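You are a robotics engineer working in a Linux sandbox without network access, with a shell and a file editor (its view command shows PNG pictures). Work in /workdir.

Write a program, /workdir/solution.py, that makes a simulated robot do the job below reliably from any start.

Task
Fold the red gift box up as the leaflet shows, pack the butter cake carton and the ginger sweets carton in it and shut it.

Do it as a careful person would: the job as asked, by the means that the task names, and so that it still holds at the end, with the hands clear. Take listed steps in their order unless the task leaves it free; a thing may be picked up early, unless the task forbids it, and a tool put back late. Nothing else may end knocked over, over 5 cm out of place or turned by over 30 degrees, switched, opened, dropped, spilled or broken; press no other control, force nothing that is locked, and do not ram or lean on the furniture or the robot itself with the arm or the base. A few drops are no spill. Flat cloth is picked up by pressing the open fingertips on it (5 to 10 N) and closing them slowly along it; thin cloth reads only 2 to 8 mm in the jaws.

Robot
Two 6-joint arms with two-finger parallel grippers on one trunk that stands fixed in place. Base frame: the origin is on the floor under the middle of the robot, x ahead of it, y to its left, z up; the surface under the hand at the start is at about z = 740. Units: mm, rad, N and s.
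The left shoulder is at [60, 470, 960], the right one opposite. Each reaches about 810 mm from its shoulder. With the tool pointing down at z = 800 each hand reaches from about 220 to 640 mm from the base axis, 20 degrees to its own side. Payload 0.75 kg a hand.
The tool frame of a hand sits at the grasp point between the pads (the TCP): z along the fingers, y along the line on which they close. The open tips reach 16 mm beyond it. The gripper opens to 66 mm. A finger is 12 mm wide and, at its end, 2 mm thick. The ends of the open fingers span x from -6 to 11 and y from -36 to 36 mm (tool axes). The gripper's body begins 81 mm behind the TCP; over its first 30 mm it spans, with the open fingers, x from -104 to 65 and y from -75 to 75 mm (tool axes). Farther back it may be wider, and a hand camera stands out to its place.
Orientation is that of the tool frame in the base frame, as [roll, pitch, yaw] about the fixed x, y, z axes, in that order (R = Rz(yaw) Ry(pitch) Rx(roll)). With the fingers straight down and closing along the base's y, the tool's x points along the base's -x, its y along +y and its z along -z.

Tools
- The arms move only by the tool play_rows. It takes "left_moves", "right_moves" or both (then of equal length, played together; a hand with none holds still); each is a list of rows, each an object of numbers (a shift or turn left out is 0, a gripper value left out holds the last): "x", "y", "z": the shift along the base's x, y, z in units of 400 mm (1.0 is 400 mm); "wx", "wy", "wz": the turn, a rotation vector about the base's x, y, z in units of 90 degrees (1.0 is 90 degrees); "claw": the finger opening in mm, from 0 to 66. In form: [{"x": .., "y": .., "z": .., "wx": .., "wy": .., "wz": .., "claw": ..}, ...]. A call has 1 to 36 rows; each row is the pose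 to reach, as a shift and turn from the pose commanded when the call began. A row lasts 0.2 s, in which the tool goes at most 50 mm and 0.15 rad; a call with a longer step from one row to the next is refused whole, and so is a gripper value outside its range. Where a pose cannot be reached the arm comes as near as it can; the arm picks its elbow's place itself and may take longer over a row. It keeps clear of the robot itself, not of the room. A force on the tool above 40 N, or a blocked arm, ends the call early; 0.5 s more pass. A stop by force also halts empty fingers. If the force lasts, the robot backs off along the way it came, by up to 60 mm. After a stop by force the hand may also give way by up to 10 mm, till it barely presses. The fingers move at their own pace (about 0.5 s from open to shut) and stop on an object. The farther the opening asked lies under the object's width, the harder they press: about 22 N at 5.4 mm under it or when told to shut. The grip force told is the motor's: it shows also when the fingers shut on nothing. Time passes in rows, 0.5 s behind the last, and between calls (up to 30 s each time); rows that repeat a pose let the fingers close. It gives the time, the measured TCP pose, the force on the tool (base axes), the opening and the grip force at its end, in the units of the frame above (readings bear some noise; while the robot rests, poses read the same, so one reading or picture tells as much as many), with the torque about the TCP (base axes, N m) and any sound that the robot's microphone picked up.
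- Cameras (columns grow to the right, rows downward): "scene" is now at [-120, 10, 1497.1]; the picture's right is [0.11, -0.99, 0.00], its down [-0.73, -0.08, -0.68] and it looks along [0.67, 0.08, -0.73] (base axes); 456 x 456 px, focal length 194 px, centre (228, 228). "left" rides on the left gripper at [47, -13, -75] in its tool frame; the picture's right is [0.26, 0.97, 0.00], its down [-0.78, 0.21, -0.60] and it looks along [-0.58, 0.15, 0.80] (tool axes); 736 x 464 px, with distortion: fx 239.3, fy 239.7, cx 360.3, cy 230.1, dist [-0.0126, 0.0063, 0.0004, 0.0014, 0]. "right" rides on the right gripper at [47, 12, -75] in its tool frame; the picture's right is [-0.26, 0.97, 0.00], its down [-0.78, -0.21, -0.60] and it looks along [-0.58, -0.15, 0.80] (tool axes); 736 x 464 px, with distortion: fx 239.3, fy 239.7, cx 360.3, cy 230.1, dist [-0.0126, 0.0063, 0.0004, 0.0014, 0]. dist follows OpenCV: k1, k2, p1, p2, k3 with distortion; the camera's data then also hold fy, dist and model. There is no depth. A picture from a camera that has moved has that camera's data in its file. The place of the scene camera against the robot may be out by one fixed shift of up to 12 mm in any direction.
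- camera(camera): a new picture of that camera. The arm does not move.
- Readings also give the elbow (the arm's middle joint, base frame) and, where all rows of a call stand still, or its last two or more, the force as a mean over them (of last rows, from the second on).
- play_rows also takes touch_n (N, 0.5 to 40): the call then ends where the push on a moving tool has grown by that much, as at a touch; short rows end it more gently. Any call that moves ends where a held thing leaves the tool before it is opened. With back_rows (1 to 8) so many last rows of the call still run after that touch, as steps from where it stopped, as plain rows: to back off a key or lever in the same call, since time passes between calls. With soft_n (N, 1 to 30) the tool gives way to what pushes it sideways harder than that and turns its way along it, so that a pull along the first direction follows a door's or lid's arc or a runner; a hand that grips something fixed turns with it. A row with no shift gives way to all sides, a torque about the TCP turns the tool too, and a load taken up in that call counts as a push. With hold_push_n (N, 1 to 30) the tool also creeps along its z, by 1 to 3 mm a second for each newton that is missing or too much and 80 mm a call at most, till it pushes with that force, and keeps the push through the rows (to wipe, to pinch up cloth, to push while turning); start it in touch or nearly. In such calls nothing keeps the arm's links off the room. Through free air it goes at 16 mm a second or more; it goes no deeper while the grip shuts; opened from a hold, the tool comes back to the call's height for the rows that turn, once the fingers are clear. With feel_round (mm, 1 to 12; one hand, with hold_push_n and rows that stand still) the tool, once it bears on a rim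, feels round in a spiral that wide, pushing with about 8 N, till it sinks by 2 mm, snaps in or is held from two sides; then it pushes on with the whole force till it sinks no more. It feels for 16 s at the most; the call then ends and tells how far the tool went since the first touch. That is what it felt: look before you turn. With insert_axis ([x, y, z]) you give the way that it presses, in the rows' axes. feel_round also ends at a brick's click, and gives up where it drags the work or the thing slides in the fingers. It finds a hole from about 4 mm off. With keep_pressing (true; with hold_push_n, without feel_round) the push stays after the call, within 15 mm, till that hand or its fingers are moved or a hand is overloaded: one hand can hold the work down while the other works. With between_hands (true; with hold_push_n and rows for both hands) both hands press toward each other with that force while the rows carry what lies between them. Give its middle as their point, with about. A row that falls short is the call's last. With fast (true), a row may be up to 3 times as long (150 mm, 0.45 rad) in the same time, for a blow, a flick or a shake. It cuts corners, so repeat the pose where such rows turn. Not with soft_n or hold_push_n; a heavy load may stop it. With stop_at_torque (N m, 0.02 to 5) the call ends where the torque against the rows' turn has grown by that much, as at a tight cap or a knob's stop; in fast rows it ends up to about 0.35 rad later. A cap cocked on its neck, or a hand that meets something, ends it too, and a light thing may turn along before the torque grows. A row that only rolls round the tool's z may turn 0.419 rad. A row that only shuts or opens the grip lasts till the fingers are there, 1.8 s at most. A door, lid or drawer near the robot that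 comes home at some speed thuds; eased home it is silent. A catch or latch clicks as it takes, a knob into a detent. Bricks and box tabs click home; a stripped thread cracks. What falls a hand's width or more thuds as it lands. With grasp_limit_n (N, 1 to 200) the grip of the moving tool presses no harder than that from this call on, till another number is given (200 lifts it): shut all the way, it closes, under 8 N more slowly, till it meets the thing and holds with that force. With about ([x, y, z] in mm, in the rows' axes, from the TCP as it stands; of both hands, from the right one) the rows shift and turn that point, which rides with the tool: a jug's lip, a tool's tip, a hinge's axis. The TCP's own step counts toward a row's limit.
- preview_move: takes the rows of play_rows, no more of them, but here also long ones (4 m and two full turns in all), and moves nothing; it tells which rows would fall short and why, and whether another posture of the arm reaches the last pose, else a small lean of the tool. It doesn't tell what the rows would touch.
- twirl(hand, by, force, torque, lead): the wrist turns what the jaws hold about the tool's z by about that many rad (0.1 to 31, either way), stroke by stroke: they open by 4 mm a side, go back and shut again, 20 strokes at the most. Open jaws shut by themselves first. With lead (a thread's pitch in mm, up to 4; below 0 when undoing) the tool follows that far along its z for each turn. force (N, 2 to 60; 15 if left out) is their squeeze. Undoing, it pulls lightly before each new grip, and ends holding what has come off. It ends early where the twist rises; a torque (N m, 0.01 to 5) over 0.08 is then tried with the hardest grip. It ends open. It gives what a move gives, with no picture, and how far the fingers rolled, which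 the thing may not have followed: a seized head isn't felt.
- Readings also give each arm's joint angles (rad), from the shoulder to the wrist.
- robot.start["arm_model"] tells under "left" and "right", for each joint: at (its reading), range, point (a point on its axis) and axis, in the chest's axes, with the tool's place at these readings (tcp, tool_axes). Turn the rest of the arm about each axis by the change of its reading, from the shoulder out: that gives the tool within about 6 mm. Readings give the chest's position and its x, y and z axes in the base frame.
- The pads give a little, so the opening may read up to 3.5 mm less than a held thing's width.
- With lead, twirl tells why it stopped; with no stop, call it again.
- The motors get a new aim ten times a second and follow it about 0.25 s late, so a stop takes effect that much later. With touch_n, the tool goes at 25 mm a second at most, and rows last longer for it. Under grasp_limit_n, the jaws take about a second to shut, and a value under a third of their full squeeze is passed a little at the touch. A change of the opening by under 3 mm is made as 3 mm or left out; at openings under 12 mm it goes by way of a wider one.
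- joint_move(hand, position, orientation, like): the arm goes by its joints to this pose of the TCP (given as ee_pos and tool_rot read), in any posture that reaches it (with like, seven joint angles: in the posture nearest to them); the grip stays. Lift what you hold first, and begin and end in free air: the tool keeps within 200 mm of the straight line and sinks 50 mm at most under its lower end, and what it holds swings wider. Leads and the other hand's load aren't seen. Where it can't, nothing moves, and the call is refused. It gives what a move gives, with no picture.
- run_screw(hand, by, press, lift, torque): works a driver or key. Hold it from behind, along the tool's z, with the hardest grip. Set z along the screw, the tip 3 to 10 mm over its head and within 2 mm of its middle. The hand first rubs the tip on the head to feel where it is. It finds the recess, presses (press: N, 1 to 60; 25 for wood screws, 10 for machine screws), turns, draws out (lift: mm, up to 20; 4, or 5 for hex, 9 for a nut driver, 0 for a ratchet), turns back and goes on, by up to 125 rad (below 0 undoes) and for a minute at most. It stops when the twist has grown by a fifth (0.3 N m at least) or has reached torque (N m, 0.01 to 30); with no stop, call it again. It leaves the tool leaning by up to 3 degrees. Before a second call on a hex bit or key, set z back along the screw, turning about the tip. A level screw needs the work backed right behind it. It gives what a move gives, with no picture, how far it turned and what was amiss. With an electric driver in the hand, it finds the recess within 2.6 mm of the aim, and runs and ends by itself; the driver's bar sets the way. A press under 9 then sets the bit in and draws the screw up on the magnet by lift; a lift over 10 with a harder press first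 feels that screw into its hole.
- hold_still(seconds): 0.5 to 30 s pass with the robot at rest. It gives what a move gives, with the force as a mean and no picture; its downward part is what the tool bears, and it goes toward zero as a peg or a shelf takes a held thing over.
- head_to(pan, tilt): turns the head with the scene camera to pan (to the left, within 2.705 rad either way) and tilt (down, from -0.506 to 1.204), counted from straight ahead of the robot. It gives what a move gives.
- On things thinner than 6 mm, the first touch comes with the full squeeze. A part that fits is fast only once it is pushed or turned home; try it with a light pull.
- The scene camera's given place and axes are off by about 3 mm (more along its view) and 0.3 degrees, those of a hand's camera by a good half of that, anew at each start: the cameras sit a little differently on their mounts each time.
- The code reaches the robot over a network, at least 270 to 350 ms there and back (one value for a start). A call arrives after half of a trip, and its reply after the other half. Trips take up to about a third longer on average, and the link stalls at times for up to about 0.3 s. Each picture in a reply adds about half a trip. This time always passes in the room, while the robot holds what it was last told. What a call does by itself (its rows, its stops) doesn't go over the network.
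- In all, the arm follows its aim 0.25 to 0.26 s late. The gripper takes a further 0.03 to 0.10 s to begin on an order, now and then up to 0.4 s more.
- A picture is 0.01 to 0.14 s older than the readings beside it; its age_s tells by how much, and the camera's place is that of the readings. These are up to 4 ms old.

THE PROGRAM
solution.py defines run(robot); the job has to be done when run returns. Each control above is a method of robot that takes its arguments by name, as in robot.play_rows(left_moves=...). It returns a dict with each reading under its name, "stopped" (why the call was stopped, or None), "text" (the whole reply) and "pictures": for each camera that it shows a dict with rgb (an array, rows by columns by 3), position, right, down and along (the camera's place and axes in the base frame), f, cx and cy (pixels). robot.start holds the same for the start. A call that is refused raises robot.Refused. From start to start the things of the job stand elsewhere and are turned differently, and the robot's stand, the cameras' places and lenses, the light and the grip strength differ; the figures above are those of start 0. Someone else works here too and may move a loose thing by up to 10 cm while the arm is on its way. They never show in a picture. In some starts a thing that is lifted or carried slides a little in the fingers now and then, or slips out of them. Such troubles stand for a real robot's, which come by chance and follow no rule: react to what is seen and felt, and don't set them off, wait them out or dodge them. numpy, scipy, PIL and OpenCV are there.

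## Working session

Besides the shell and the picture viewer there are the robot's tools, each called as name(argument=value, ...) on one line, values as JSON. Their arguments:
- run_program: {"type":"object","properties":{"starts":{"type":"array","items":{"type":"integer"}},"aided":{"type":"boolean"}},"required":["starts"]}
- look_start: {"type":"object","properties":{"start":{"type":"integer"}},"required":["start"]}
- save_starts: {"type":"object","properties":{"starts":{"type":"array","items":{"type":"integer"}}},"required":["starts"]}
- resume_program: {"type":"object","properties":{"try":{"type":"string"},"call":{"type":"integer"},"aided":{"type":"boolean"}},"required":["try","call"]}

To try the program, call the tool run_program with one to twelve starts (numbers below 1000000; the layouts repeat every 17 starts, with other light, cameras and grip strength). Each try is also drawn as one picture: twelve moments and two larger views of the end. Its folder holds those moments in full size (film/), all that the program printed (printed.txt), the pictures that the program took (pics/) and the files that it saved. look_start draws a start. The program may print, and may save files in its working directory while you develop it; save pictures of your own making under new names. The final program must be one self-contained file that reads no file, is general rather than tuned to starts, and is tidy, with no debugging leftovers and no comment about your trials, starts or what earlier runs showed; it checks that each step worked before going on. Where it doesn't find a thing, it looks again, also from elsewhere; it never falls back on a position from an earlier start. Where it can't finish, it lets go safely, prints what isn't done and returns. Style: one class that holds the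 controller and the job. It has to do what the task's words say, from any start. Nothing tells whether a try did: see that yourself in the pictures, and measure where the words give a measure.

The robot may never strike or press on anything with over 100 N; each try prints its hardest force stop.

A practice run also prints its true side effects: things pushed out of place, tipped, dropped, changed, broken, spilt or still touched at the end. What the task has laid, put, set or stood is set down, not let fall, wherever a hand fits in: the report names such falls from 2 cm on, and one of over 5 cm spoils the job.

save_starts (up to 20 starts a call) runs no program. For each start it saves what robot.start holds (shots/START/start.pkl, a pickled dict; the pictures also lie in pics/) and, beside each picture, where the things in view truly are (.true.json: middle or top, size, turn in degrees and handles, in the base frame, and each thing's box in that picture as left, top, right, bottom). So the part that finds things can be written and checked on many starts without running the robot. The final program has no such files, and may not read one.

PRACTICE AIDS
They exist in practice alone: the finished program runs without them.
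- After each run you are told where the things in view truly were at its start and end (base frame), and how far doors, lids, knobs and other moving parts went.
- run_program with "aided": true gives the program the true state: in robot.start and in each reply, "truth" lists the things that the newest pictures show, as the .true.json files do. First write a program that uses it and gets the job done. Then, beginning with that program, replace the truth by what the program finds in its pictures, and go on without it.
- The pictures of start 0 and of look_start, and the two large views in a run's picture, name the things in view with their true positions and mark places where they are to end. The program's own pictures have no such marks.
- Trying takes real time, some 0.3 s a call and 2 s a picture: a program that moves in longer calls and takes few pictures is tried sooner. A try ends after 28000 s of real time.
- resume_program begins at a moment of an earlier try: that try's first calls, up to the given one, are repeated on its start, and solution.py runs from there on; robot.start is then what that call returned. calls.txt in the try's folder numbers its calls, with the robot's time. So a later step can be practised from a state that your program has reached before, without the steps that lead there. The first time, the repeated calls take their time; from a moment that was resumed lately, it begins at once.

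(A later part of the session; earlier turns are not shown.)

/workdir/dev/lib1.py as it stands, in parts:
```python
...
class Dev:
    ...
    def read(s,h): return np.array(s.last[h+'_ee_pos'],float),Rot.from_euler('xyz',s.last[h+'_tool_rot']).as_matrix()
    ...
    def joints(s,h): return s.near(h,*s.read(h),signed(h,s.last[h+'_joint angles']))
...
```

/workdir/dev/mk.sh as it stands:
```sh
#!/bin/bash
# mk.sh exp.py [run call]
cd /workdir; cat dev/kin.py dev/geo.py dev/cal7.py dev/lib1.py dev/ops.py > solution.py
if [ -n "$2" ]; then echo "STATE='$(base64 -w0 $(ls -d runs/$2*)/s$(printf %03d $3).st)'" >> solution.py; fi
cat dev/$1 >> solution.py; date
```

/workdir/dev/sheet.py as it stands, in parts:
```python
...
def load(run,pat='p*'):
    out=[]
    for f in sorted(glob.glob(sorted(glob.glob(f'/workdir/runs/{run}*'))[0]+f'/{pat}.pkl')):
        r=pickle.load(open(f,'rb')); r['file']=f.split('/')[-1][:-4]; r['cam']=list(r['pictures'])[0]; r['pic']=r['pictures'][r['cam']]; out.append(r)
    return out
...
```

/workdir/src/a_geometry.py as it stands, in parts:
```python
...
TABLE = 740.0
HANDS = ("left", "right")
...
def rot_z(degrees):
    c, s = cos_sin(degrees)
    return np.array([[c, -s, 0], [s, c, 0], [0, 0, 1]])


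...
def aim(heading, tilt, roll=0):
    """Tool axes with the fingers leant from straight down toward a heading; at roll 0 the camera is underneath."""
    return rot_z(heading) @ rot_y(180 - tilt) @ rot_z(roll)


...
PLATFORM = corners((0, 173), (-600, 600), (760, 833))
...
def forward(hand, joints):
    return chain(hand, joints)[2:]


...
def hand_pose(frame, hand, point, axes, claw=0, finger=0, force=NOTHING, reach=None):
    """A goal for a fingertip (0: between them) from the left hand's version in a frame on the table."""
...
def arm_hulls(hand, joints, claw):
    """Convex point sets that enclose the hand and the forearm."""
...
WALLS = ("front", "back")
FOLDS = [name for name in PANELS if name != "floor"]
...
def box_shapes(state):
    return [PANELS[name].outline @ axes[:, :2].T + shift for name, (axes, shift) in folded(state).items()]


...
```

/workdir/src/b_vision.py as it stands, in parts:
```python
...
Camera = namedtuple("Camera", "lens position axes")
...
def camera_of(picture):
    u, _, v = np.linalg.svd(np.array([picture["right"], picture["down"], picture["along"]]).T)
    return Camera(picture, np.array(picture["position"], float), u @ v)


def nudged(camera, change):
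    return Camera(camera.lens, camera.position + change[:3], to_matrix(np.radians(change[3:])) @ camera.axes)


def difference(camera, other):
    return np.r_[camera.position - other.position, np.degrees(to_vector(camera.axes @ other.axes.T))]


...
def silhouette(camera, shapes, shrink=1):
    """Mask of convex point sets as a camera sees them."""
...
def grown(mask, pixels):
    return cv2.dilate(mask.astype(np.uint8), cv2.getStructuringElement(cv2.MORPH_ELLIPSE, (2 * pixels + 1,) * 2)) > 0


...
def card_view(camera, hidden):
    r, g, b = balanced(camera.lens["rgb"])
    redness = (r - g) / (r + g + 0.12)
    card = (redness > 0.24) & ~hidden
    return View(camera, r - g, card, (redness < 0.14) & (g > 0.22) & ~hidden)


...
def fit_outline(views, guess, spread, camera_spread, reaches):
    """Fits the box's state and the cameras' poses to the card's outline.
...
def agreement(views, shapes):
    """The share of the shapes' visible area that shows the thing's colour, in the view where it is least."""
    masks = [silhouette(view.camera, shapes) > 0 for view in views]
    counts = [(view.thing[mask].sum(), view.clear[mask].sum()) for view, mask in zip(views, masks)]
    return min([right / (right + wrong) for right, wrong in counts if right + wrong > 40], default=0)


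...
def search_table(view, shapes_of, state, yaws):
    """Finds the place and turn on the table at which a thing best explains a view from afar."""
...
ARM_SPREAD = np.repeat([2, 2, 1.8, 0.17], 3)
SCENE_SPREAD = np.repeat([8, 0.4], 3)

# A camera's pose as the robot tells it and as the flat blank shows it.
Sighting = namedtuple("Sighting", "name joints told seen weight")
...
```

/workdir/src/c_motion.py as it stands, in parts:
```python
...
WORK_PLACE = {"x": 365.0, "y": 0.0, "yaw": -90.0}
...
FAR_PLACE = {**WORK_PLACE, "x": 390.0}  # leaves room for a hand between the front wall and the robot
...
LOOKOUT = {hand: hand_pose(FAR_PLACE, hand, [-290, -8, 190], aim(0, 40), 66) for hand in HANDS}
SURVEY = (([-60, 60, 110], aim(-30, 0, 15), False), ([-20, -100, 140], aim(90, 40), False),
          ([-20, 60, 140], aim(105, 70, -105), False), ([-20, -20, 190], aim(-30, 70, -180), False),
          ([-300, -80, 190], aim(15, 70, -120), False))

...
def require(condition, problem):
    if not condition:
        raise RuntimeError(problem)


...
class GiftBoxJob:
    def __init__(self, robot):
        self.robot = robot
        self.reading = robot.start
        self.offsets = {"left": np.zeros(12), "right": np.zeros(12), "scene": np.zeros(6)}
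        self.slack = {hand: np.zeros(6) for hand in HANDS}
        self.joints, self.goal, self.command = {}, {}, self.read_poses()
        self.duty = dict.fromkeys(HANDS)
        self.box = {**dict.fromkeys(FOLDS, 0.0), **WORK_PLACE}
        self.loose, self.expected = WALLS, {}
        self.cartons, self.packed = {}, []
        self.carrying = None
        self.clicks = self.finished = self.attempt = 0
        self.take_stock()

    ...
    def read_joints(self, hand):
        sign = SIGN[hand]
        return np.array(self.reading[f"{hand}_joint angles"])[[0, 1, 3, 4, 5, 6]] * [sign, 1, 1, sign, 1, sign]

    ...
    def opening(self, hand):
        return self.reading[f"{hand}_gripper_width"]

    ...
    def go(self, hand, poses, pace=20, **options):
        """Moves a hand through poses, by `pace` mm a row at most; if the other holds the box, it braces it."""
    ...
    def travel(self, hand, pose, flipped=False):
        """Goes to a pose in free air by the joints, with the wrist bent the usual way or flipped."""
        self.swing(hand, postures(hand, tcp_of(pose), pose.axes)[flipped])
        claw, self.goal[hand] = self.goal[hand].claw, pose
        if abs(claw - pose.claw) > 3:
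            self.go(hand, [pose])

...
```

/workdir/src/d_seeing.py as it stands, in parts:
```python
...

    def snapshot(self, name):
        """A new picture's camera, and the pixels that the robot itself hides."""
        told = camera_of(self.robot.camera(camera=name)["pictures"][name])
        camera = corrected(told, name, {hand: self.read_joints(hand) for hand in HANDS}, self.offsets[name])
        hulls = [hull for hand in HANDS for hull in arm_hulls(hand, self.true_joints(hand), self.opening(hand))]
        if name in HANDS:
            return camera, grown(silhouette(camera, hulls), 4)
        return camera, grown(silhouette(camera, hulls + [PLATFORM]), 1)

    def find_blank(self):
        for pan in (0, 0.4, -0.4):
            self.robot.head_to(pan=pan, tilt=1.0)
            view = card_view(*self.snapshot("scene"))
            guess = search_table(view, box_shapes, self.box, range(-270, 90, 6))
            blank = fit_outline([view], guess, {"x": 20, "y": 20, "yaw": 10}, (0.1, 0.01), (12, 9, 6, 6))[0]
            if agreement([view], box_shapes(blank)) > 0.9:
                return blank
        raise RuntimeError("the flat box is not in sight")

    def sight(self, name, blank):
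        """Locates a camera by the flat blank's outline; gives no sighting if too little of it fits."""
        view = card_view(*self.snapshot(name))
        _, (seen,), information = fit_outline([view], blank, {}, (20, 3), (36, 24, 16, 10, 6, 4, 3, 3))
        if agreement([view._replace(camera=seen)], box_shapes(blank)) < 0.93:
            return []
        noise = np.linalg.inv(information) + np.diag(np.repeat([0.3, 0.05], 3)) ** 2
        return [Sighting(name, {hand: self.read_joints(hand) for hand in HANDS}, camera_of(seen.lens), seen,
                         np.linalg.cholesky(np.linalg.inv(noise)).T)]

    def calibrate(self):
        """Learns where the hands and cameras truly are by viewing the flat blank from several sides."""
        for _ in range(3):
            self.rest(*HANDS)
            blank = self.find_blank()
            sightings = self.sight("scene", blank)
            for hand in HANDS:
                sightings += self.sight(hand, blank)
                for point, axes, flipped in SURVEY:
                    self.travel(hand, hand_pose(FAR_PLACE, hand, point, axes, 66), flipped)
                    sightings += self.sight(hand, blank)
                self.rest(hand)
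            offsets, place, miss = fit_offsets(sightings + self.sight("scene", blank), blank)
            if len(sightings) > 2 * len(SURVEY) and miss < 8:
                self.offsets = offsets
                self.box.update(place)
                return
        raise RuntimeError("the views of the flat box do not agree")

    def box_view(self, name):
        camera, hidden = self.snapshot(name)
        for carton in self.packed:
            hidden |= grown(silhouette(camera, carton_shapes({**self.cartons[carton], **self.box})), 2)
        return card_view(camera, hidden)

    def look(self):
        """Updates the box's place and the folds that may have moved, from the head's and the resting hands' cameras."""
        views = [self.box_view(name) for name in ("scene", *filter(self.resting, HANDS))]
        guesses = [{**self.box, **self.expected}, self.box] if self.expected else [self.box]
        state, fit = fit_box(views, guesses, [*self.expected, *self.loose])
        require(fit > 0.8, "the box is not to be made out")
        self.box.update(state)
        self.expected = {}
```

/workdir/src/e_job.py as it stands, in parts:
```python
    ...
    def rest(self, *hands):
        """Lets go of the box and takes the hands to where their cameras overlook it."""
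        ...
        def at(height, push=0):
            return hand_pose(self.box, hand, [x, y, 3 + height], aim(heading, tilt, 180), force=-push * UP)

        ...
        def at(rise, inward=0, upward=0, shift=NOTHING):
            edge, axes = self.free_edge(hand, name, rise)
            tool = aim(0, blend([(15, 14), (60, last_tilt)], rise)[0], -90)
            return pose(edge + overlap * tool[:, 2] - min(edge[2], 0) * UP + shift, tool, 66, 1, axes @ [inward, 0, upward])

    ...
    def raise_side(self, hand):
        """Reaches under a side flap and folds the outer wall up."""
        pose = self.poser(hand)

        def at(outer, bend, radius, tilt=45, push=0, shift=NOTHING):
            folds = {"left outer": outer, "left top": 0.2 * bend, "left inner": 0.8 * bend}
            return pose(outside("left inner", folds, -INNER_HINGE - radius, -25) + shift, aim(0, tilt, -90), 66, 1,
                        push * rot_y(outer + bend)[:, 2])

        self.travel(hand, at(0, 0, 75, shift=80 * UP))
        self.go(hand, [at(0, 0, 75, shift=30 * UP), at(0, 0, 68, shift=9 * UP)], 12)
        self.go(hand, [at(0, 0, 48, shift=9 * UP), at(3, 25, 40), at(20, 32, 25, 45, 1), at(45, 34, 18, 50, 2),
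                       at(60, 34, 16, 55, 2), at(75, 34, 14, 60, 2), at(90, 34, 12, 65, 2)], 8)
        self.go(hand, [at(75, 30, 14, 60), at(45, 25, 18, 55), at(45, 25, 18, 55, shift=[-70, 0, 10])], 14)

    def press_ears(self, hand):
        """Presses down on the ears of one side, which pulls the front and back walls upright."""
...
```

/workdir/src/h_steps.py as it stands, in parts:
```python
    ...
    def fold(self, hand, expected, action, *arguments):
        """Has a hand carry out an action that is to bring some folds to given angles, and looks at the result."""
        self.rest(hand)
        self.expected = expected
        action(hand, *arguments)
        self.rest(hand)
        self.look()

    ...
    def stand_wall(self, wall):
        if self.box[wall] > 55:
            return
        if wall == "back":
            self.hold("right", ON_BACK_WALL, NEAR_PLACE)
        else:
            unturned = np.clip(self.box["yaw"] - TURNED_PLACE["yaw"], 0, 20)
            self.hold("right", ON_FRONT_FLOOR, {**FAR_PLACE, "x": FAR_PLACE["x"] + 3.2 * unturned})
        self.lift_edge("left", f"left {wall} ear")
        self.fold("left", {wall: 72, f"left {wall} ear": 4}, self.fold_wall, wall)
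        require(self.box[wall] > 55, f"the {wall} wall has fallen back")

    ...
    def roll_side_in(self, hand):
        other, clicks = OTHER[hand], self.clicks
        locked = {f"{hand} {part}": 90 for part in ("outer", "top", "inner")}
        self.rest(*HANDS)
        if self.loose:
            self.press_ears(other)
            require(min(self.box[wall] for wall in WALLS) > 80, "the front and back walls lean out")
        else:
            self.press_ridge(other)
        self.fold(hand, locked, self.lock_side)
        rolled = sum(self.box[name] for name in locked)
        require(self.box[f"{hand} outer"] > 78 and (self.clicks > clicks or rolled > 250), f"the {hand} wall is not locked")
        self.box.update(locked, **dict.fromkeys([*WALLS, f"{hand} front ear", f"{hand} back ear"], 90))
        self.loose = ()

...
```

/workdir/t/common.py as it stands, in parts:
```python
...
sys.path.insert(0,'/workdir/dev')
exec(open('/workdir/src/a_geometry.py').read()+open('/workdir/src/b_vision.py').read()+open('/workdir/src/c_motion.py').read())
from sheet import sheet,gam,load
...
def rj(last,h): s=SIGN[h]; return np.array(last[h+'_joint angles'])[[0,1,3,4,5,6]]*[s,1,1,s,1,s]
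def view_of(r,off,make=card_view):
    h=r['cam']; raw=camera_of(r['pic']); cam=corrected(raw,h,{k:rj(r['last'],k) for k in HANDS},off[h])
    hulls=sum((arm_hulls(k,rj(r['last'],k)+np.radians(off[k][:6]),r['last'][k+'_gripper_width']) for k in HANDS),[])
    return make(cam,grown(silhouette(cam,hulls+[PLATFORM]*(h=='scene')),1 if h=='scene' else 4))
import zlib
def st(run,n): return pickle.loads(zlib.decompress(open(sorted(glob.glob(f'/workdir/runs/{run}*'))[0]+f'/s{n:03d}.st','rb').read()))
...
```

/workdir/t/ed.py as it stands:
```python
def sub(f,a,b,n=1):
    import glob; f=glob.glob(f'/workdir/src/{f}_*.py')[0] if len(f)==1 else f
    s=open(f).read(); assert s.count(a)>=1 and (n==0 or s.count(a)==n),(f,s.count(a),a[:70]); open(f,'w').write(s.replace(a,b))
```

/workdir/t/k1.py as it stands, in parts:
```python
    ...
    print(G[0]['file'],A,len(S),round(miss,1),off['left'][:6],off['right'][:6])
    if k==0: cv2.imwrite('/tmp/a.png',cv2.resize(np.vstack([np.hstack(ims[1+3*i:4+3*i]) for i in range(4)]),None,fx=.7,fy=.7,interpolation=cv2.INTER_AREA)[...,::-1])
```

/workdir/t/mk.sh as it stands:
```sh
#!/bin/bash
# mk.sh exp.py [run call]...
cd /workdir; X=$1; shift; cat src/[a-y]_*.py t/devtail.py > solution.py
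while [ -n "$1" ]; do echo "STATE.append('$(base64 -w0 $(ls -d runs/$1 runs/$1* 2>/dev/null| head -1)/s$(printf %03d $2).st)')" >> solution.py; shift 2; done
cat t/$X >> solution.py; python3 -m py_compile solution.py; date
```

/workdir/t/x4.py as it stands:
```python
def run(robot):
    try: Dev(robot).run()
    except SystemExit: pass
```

```bash
cd /workdir/t && sed -i 's/^    if k==0: cv2.imwrite/    if k<30: print(RES.fun[33:].reshape(-1,6)[[0,-1]], np.abs(RES.fun[33:]).reshape(-1,6).max(1), off["scene"])\n&/; s/^zero=/_ls=least_squares\ndef least_squares(*a,**k):\n    global RES; RES=_ls(*a,**k); return RES\nimport common; common.least_squares=least_squares\nzero=/' k1.py && python3 k1.py 075_start10 | head -8
```

```text
p004_scene [97, 100, 100, 98, 99, 100, 99, 98, 99, 100, 99, 99, 96, 97] 14 8.9 [-0.9  0.3  0.   4.   0.4  1.3] [-0.3  0.3 -0.8  2.8  0.1 -0.9]
[[ 0.  -0.  -0.1  0.3 -0.2  0.1]
 [ 0.   0.  -0.1  0.3 -0.3  0.1]] [0.3 2.2 1.1 8.6 1.8 1.2 1.7 2.  2.2 3.5 0.8 2.  8.9 0.3] [-4.5 -1.2  7.7 -0.4  0.2  0.1]
p042_scene [97, 100, 100, 97, 99, 100, 99, 98, 99, 100, 99, 99, 97, 97] 14 12.1 [-0.9  0.3  0.   4.   0.4  1.3] [-0.3  0.3 -0.8  2.8  0.1 -0.9]
[[ 0.   0.  -0.1  0.2 -0.2  0.2]
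 [ 0.   0.  -0.1  0.4 -0.3  0.1]] [ 0.2  1.9  1.1 12.1  1.2  1.2  2.   2.1  2.1  4.4  0.6  1.7  6.4  0.4] [-4.4 -1.   8.  -0.4  0.2  0.1]
p080_scene [97, 100, 100, 97, 99, 100, 99, 98, 99, 100, 99, 99, 98, 97] 14 10.7 [-0.9  0.3  0.   4.   0.4  1.3] [-0.3  0.2 -0.7  2.8  0.  -1. ]
p120_scene [97, 100, 100, 97, 99, 100, 99, 98, 99, 100, 99, 99, 96, 97] 14 10.9 [-0.9  0.3  0.   4.   0.4  1.3] [-0.3  0.3 -0.8  2.8  0.1 -0.9]
```

View /tmp/a.png

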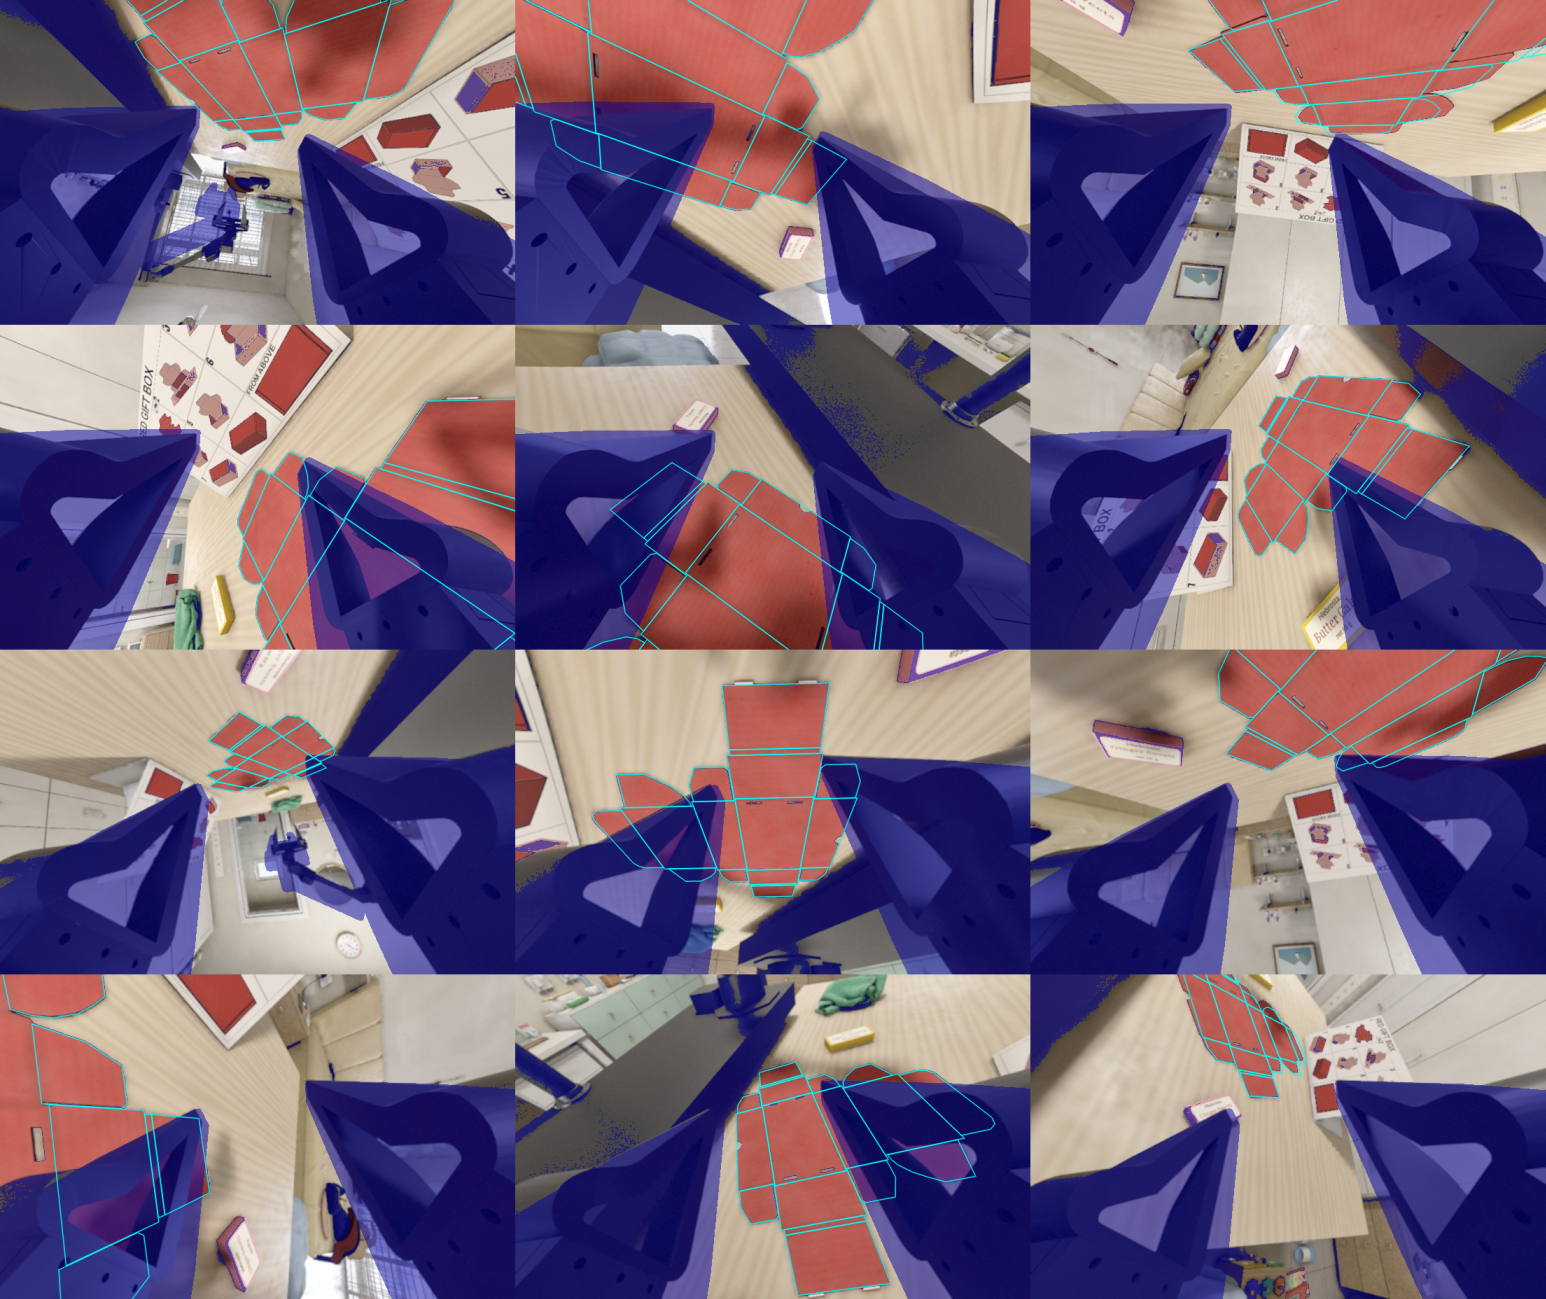

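```bash
cd /workdir && cat t/ed.py && cat > /tmp/e.py <<'E'
import sys; sys.path.insert(0,'/workdir/t')
from ed import sub
s=open('/workdir/src/b_vision.py').read()
i=s.index("# A camera's pose as the robot tells it and as")
s=s[:i]+'''# A picture with its camera's pose as the robot tells it, and the arms' joint readings and openings.
Shot = namedtuple("Shot", "name told joints claws")

# A shot's camera pose as the flat blank shows it.
Sighting = namedtuple("Sighting", "shot seen weight")


def corrected(shot, offsets):
    """A camera's true pose, given the offsets of its arm's joints and of its mount."""
    name, camera = shot.name, shot.told
    if name not in HANDS:
        return nudged(camera, offsets[name])
    tcp, axes = forward(name, shot.joints[name])
    mount = nudged(Camera(camera.lens, (camera.position - tcp) @ axes, axes.T @ camera.axes), offsets[name][6:])
    tcp, axes = forward(name, shot.joints[name] + np.radians(offsets[name][:6]))
    return Camera(camera.lens, tcp + axes @ mount.position, axes @ mount.axes)


def developed(shot, offsets):
    """A shot's true camera, and the pixels that the robot itself hides."""
    camera = corrected(shot, offsets)
    hulls = [hull for hand in HANDS
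             for hull in arm_hulls(hand, shot.joints[hand] + np.radians(offsets[hand][:6]), shot.claws[hand])]
    if shot.name in HANDS:
        return camera, grown(silhouette(camera, hulls), 4)
    return camera, grown(silhouette(camera, hulls + [PLATFORM]), 1)


def sight(shot, offsets, blank):
    """Locates a camera by the flat blank's outline; None if too little of it fits."""
    view = card_view(*developed(shot, offsets))
    _, (seen,), information = fit_outline([view], blank, {}, (20, 3), (36, 24, 16, 10, 6, 4, 3, 3))
    if agreement([view._replace(camera=seen)], box_shapes(blank)) < 0.93:
        return None
    noise = np.linalg.inv(information) + np.diag(np.repeat([0.3, 0.05], 3)) ** 2
    return Sighting(shot, seen, np.linalg.cholesky(np.linalg.inv(noise)).T)


def fit_offsets(shots, offsets, blank):
    """Better offsets and a better place of the blank to explain some shots of it, and how many shots they explain."""
    sightings = list(filter(None, (sight(shot, offsets, blank) for shot in shots)))
    spread = np.r_[ARM_SPREAD, ARM_SPREAD, SCENE_SPREAD, 30, 30, 5]
    middle = np.array([blank["x"], blank["y"], TABLE])

    def offsets_of(values):
        return dict(zip((*HANDS, "scene"), np.split(values, [12, 24, 30])))

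    def misses(values):
        shift, turn = np.r_[values[30:32], 0], rot_z(values[32])
        return np.concatenate([values / spread] + [
            weight @ difference(corrected(shot, offsets_of(values)),
                                Camera(None, turn @ (seen.position - middle) + middle + shift, turn @ seen.axes))
            for shot, seen, weight in sightings])

    fit = least_squares(misses, np.zeros(len(spread)), x_scale=spread, loss="soft_l1", f_scale=2, ftol=1e-4)
    place = {key: blank[key] + change for key, change in zip(("x", "y", "yaw"), fit.x[30:])}
    explained = np.abs(fit.fun[len(spread):]).reshape(-1, 6).max(1) < 6
    return offsets_of(fit.x), {**blank, **place}, explained.sum()


'''
open('/workdir/src/b_vision.py','w').write(s)
s=open('/workdir/src/d_seeing.py').read()
i=s.index("    def snapshot"); j=s.index("    def find_blank")
s=s[:i]+'''    def shoot(self, name):
        return Shot(name, camera_of(self.robot.camera(camera=name)["pictures"][name]),
                    {hand: self.read_joints(hand) for hand in HANDS}, {hand: self.opening(hand) for hand in HANDS})

    def snapshot(self, name):
        return developed(self.shoot(name), self.offsets)

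'''+s[j:]
i=s.index("    def sight"); j=s.index("    def box_view")
s=s[:i]+'''    def calibrate(self):
        """Learns where the hands and cameras truly are by viewing the flat blank from several sides."""
        self.rest(*HANDS)
        blank, offsets = self.find_blank(), self.offsets
        shots = [self.shoot("scene")]
        for hand in HANDS:
            shots.append(self.shoot(hand))
            for point, axes in SURVEY:
                self.travel(hand, hand_pose(FAR_PLACE, hand, point, axes, 66))
                shots.append(self.shoot(hand))
            self.rest(hand)
        shots.append(self.shoot("scene"))
        for _ in range(3):
            offsets, blank, explained = fit_offsets(shots, offsets, blank)
        require(explained >= len(shots) - 1 - self.attempt // 2, "the views of the flat box do not agree")
        self.box, self.offsets = blank, offsets

'''+s[j:]
open('/workdir/src/d_seeing.py','w').write(s)
sub('c','''SURVEY = (([-60, 60, 110], aim(-30, 0, 15), False), ([-20, -100, 140], aim(90, 40), False),
          ([-20, 60, 140], aim(105, 70, -105), False), ([-20, -20, 190], aim(-30, 70, -180), False),
          ([-300, -80, 190], aim(15, 70, -120), False))''','''SURVEY = (([-60, 60, 110], aim(-30, 0, 15)), ([-20, -100, 140], aim(90, 40)), ([-20, 60, 140], aim(105, 70, -105)),
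          ([-20, -20, 190], aim(-30, 70, -180)), ([-300, -80, 190], aim(15, 70, -120)))''')
sub('c','self.loose, self.expected = WALLS, {}','self.loose, self.expected = set(), {}')
sub('d','[*self.expected, *self.loose])','[*self.expected, *sorted(self.loose)])')
sub('h','''        self.fold("left", {wall: 72''','''        self.loose.add(wall)
        self.fold("left", {wall: 72''')
sub('h','self.loose = ()','self.loose.clear()')
sub('h','''            self.press_ears(other)
''','''            self.press_ears(other)
            self.look()
''')
sub('h','for wall in WALLS) > 80','for wall in WALLS) > 79')
sub('e','''at(3, 25, 40), at(20, 32, 25, 45, 1), at(45, 34, 18, 50, 2),
                       at(60, 34, 16, 55, 2), at(75, 34, 14, 60, 2), at(90, 34, 12, 65, 2)], 8)
''','''at(3, 25, 40), at(20, 32, 25, 45, 1), at(45, 34, 18, 50, 2),
                       at(60, 34, 16, 55, 2)], 8)
        self.go(hand, [at(40, 28, 14, 52), at(20, 25, 10, 50), at(45, 30, 10, 52, 1), at(70, 32, 10, 60, 2),
                       at(91, 33, 10, 65, 2)], 10)
''')
E
python3 /tmp/e.py; cat > t/k1.py <<'E'
from common import *
zero={"left": np.zeros(12), "right": np.zeros(12), "scene": np.zeros(6)}
box={**dict.fromkeys(FOLDS, 0.0), **WORK_PLACE}
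_ls=least_squares
def ls(*a,**k):
    global RES; RES=_ls(*a,**k); return RES
import common; common.least_squares=ls
for run in sys.argv[1:]:
    G=[r for r in load(run,'p0[0-4]*') if not r['offsets']['left'].any()][:15]
    v=view_of(G[0],zero)
    guess=search_table(v,box_shapes,box,range(-270,90,6))
    blank=fit_outline([v],guess,{"x":20,"y":20,"yaw":10},(0.1,0.01),(12,9,6,6))[0]
    shots=[Shot(r['cam'],camera_of(r['pic']),{h:rj(r['last'],h) for h in HANDS},{h:r['last'][h+'_gripper_width'] for h in HANDS}) for r in G[1:]]
    off=zero
    for k in range(3):
        t=time.time(); off,blank,n=fit_offsets(shots,off,blank)
        if k!=1: print(run,n,np.abs(RES.fun[33:]).reshape(-1,6).max(1).max().round(1),off['left'][:6],off['right'][:6],round(time.time()-t,1))
E
cd t && python3 k1.py 075_start10 075_start12 075_start16 075_start2 075_start3 075_start4
```

```text
def sub(f,a,b,n=1):
    import glob; f=glob.glob(f'/workdir/src/{f}_*.py')[0] if len(f)==1 else f
    s=open(f).read(); assert s.count(a)>=1 and (n==0 or s.count(a)==n),(f,s.count(a),a[:70]); open(f,'w').write(s.replace(a,b))Traceback (most recent call last):
  File "/workdir/t/k1.py", line 10, in <module>
    v=view_of(G[0],zero)
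  File "/workdir/t/common.py", line 25, in view_of
    h=r['cam']; raw=camera_of(r['pic']); cam=corrected(raw,h,{k:rj(r['last'],k) for k in HANDS},off[h])
                                             ~~~~~~~~~^^^^^^^^^^^^^^^^^^^^^^^^^^^^^^^^^^^^^^^^^^^^^^^^^
TypeError: corrected() takes 2 positional arguments but 4 were given
```

```bash
cd /workdir/t && python3 - <<'E'
s=open('common.py').read()
i=s.index("def view_of"); j=s.index("import zlib")
s=s[:i]+'''def shot_of(r): return Shot(r['cam'],camera_of(r['pic']),{h:rj(r['last'],h) for h in HANDS},{h:r['last'][h+'_gripper_width'] for h in HANDS})
def view_of(r,off,make=card_view): return make(*developed(shot_of(r),off))
'''+s[j:]
open('common.py','w').write(s)
E
python3 k1.py 075_start10 075_start12 075_start16 075_start2 075_start3 075_start4
```

```text
075_start10 12 8.9 [-0.9  0.3  0.   4.   0.4  1.3] [-0.3  0.3 -0.8  2.8  0.1 -0.9] 1.8
075_start10 14 3.3 [-0.9  0.3  0.1  4.   0.4  1.3] [-0.3  0.2 -0.7  2.7  0.  -1. ] 1.7
075_start12 14 3.2 [ 0.  -0.   0.   0.5  1.9  0.4] [ 1.5  0.  -0.1 -2.1 -0.7  1.1] 1.6
075_start12 14 3.1 [ 0.  -0.   0.   0.5  1.9  0.4] [ 1.5  0.  -0.1 -2.1 -0.7  1.1] 1.9
075_start16 11 6.2 [ 0.5 -0.3  0.2 -1.1  0.3 -0.5] [-1.  -0.1  0.   3.9 -0.9  0.5] 1.6
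075_start16 14 5.4 [ 0.5 -0.3  0.1 -1.2  0.4 -0.5] [-1.  -0.1 -0.   3.9 -0.9  0.5] 1.7
075_start2 14 2.0 [ 0.6 -0.  -0.  -1.7  0.9  0.3] [-0.4 -0.2  0.4  1.5 -0.2 -2.4] 1.8
075_start2 14 2.0 [ 0.6 -0.  -0.  -1.7  0.9  0.3] [-0.4 -0.2  0.4  1.5 -0.2 -2.4] 1.7
075_start3 14 3.2 [ 0.2 -0.   0.2 -1.4  0.4  1.4] [ 0.7  0.2  0.1 -2.7  0.9 -2.6] 1.8
075_start3 14 3.2 [ 0.2 -0.   0.2 -1.4  0.4  1.4] [ 0.7  0.2  0.1 -2.7  0.9 -2.6] 1.8
075_start4 14 4.4 [-0.8  0.2  0.   2.7  0.5 -0.1] [ 1.6  0.2 -0.1 -3.6  0.  -0.4] 1.9
075_start4 14 4.3 [-0.8  0.2  0.   2.7  0.5 -0.1] [ 1.6  0.2 -0.1 -3.6  0.  -0.4] 1.5
```

```bash
cd /workdir && t/mk.sh x4.py && python3 -m pyflakes solution.py 2>&1 | cut -c1-150 | head; nproc
```

```text
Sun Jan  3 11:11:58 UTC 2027
python3.13: No module named pyflakes
2
```

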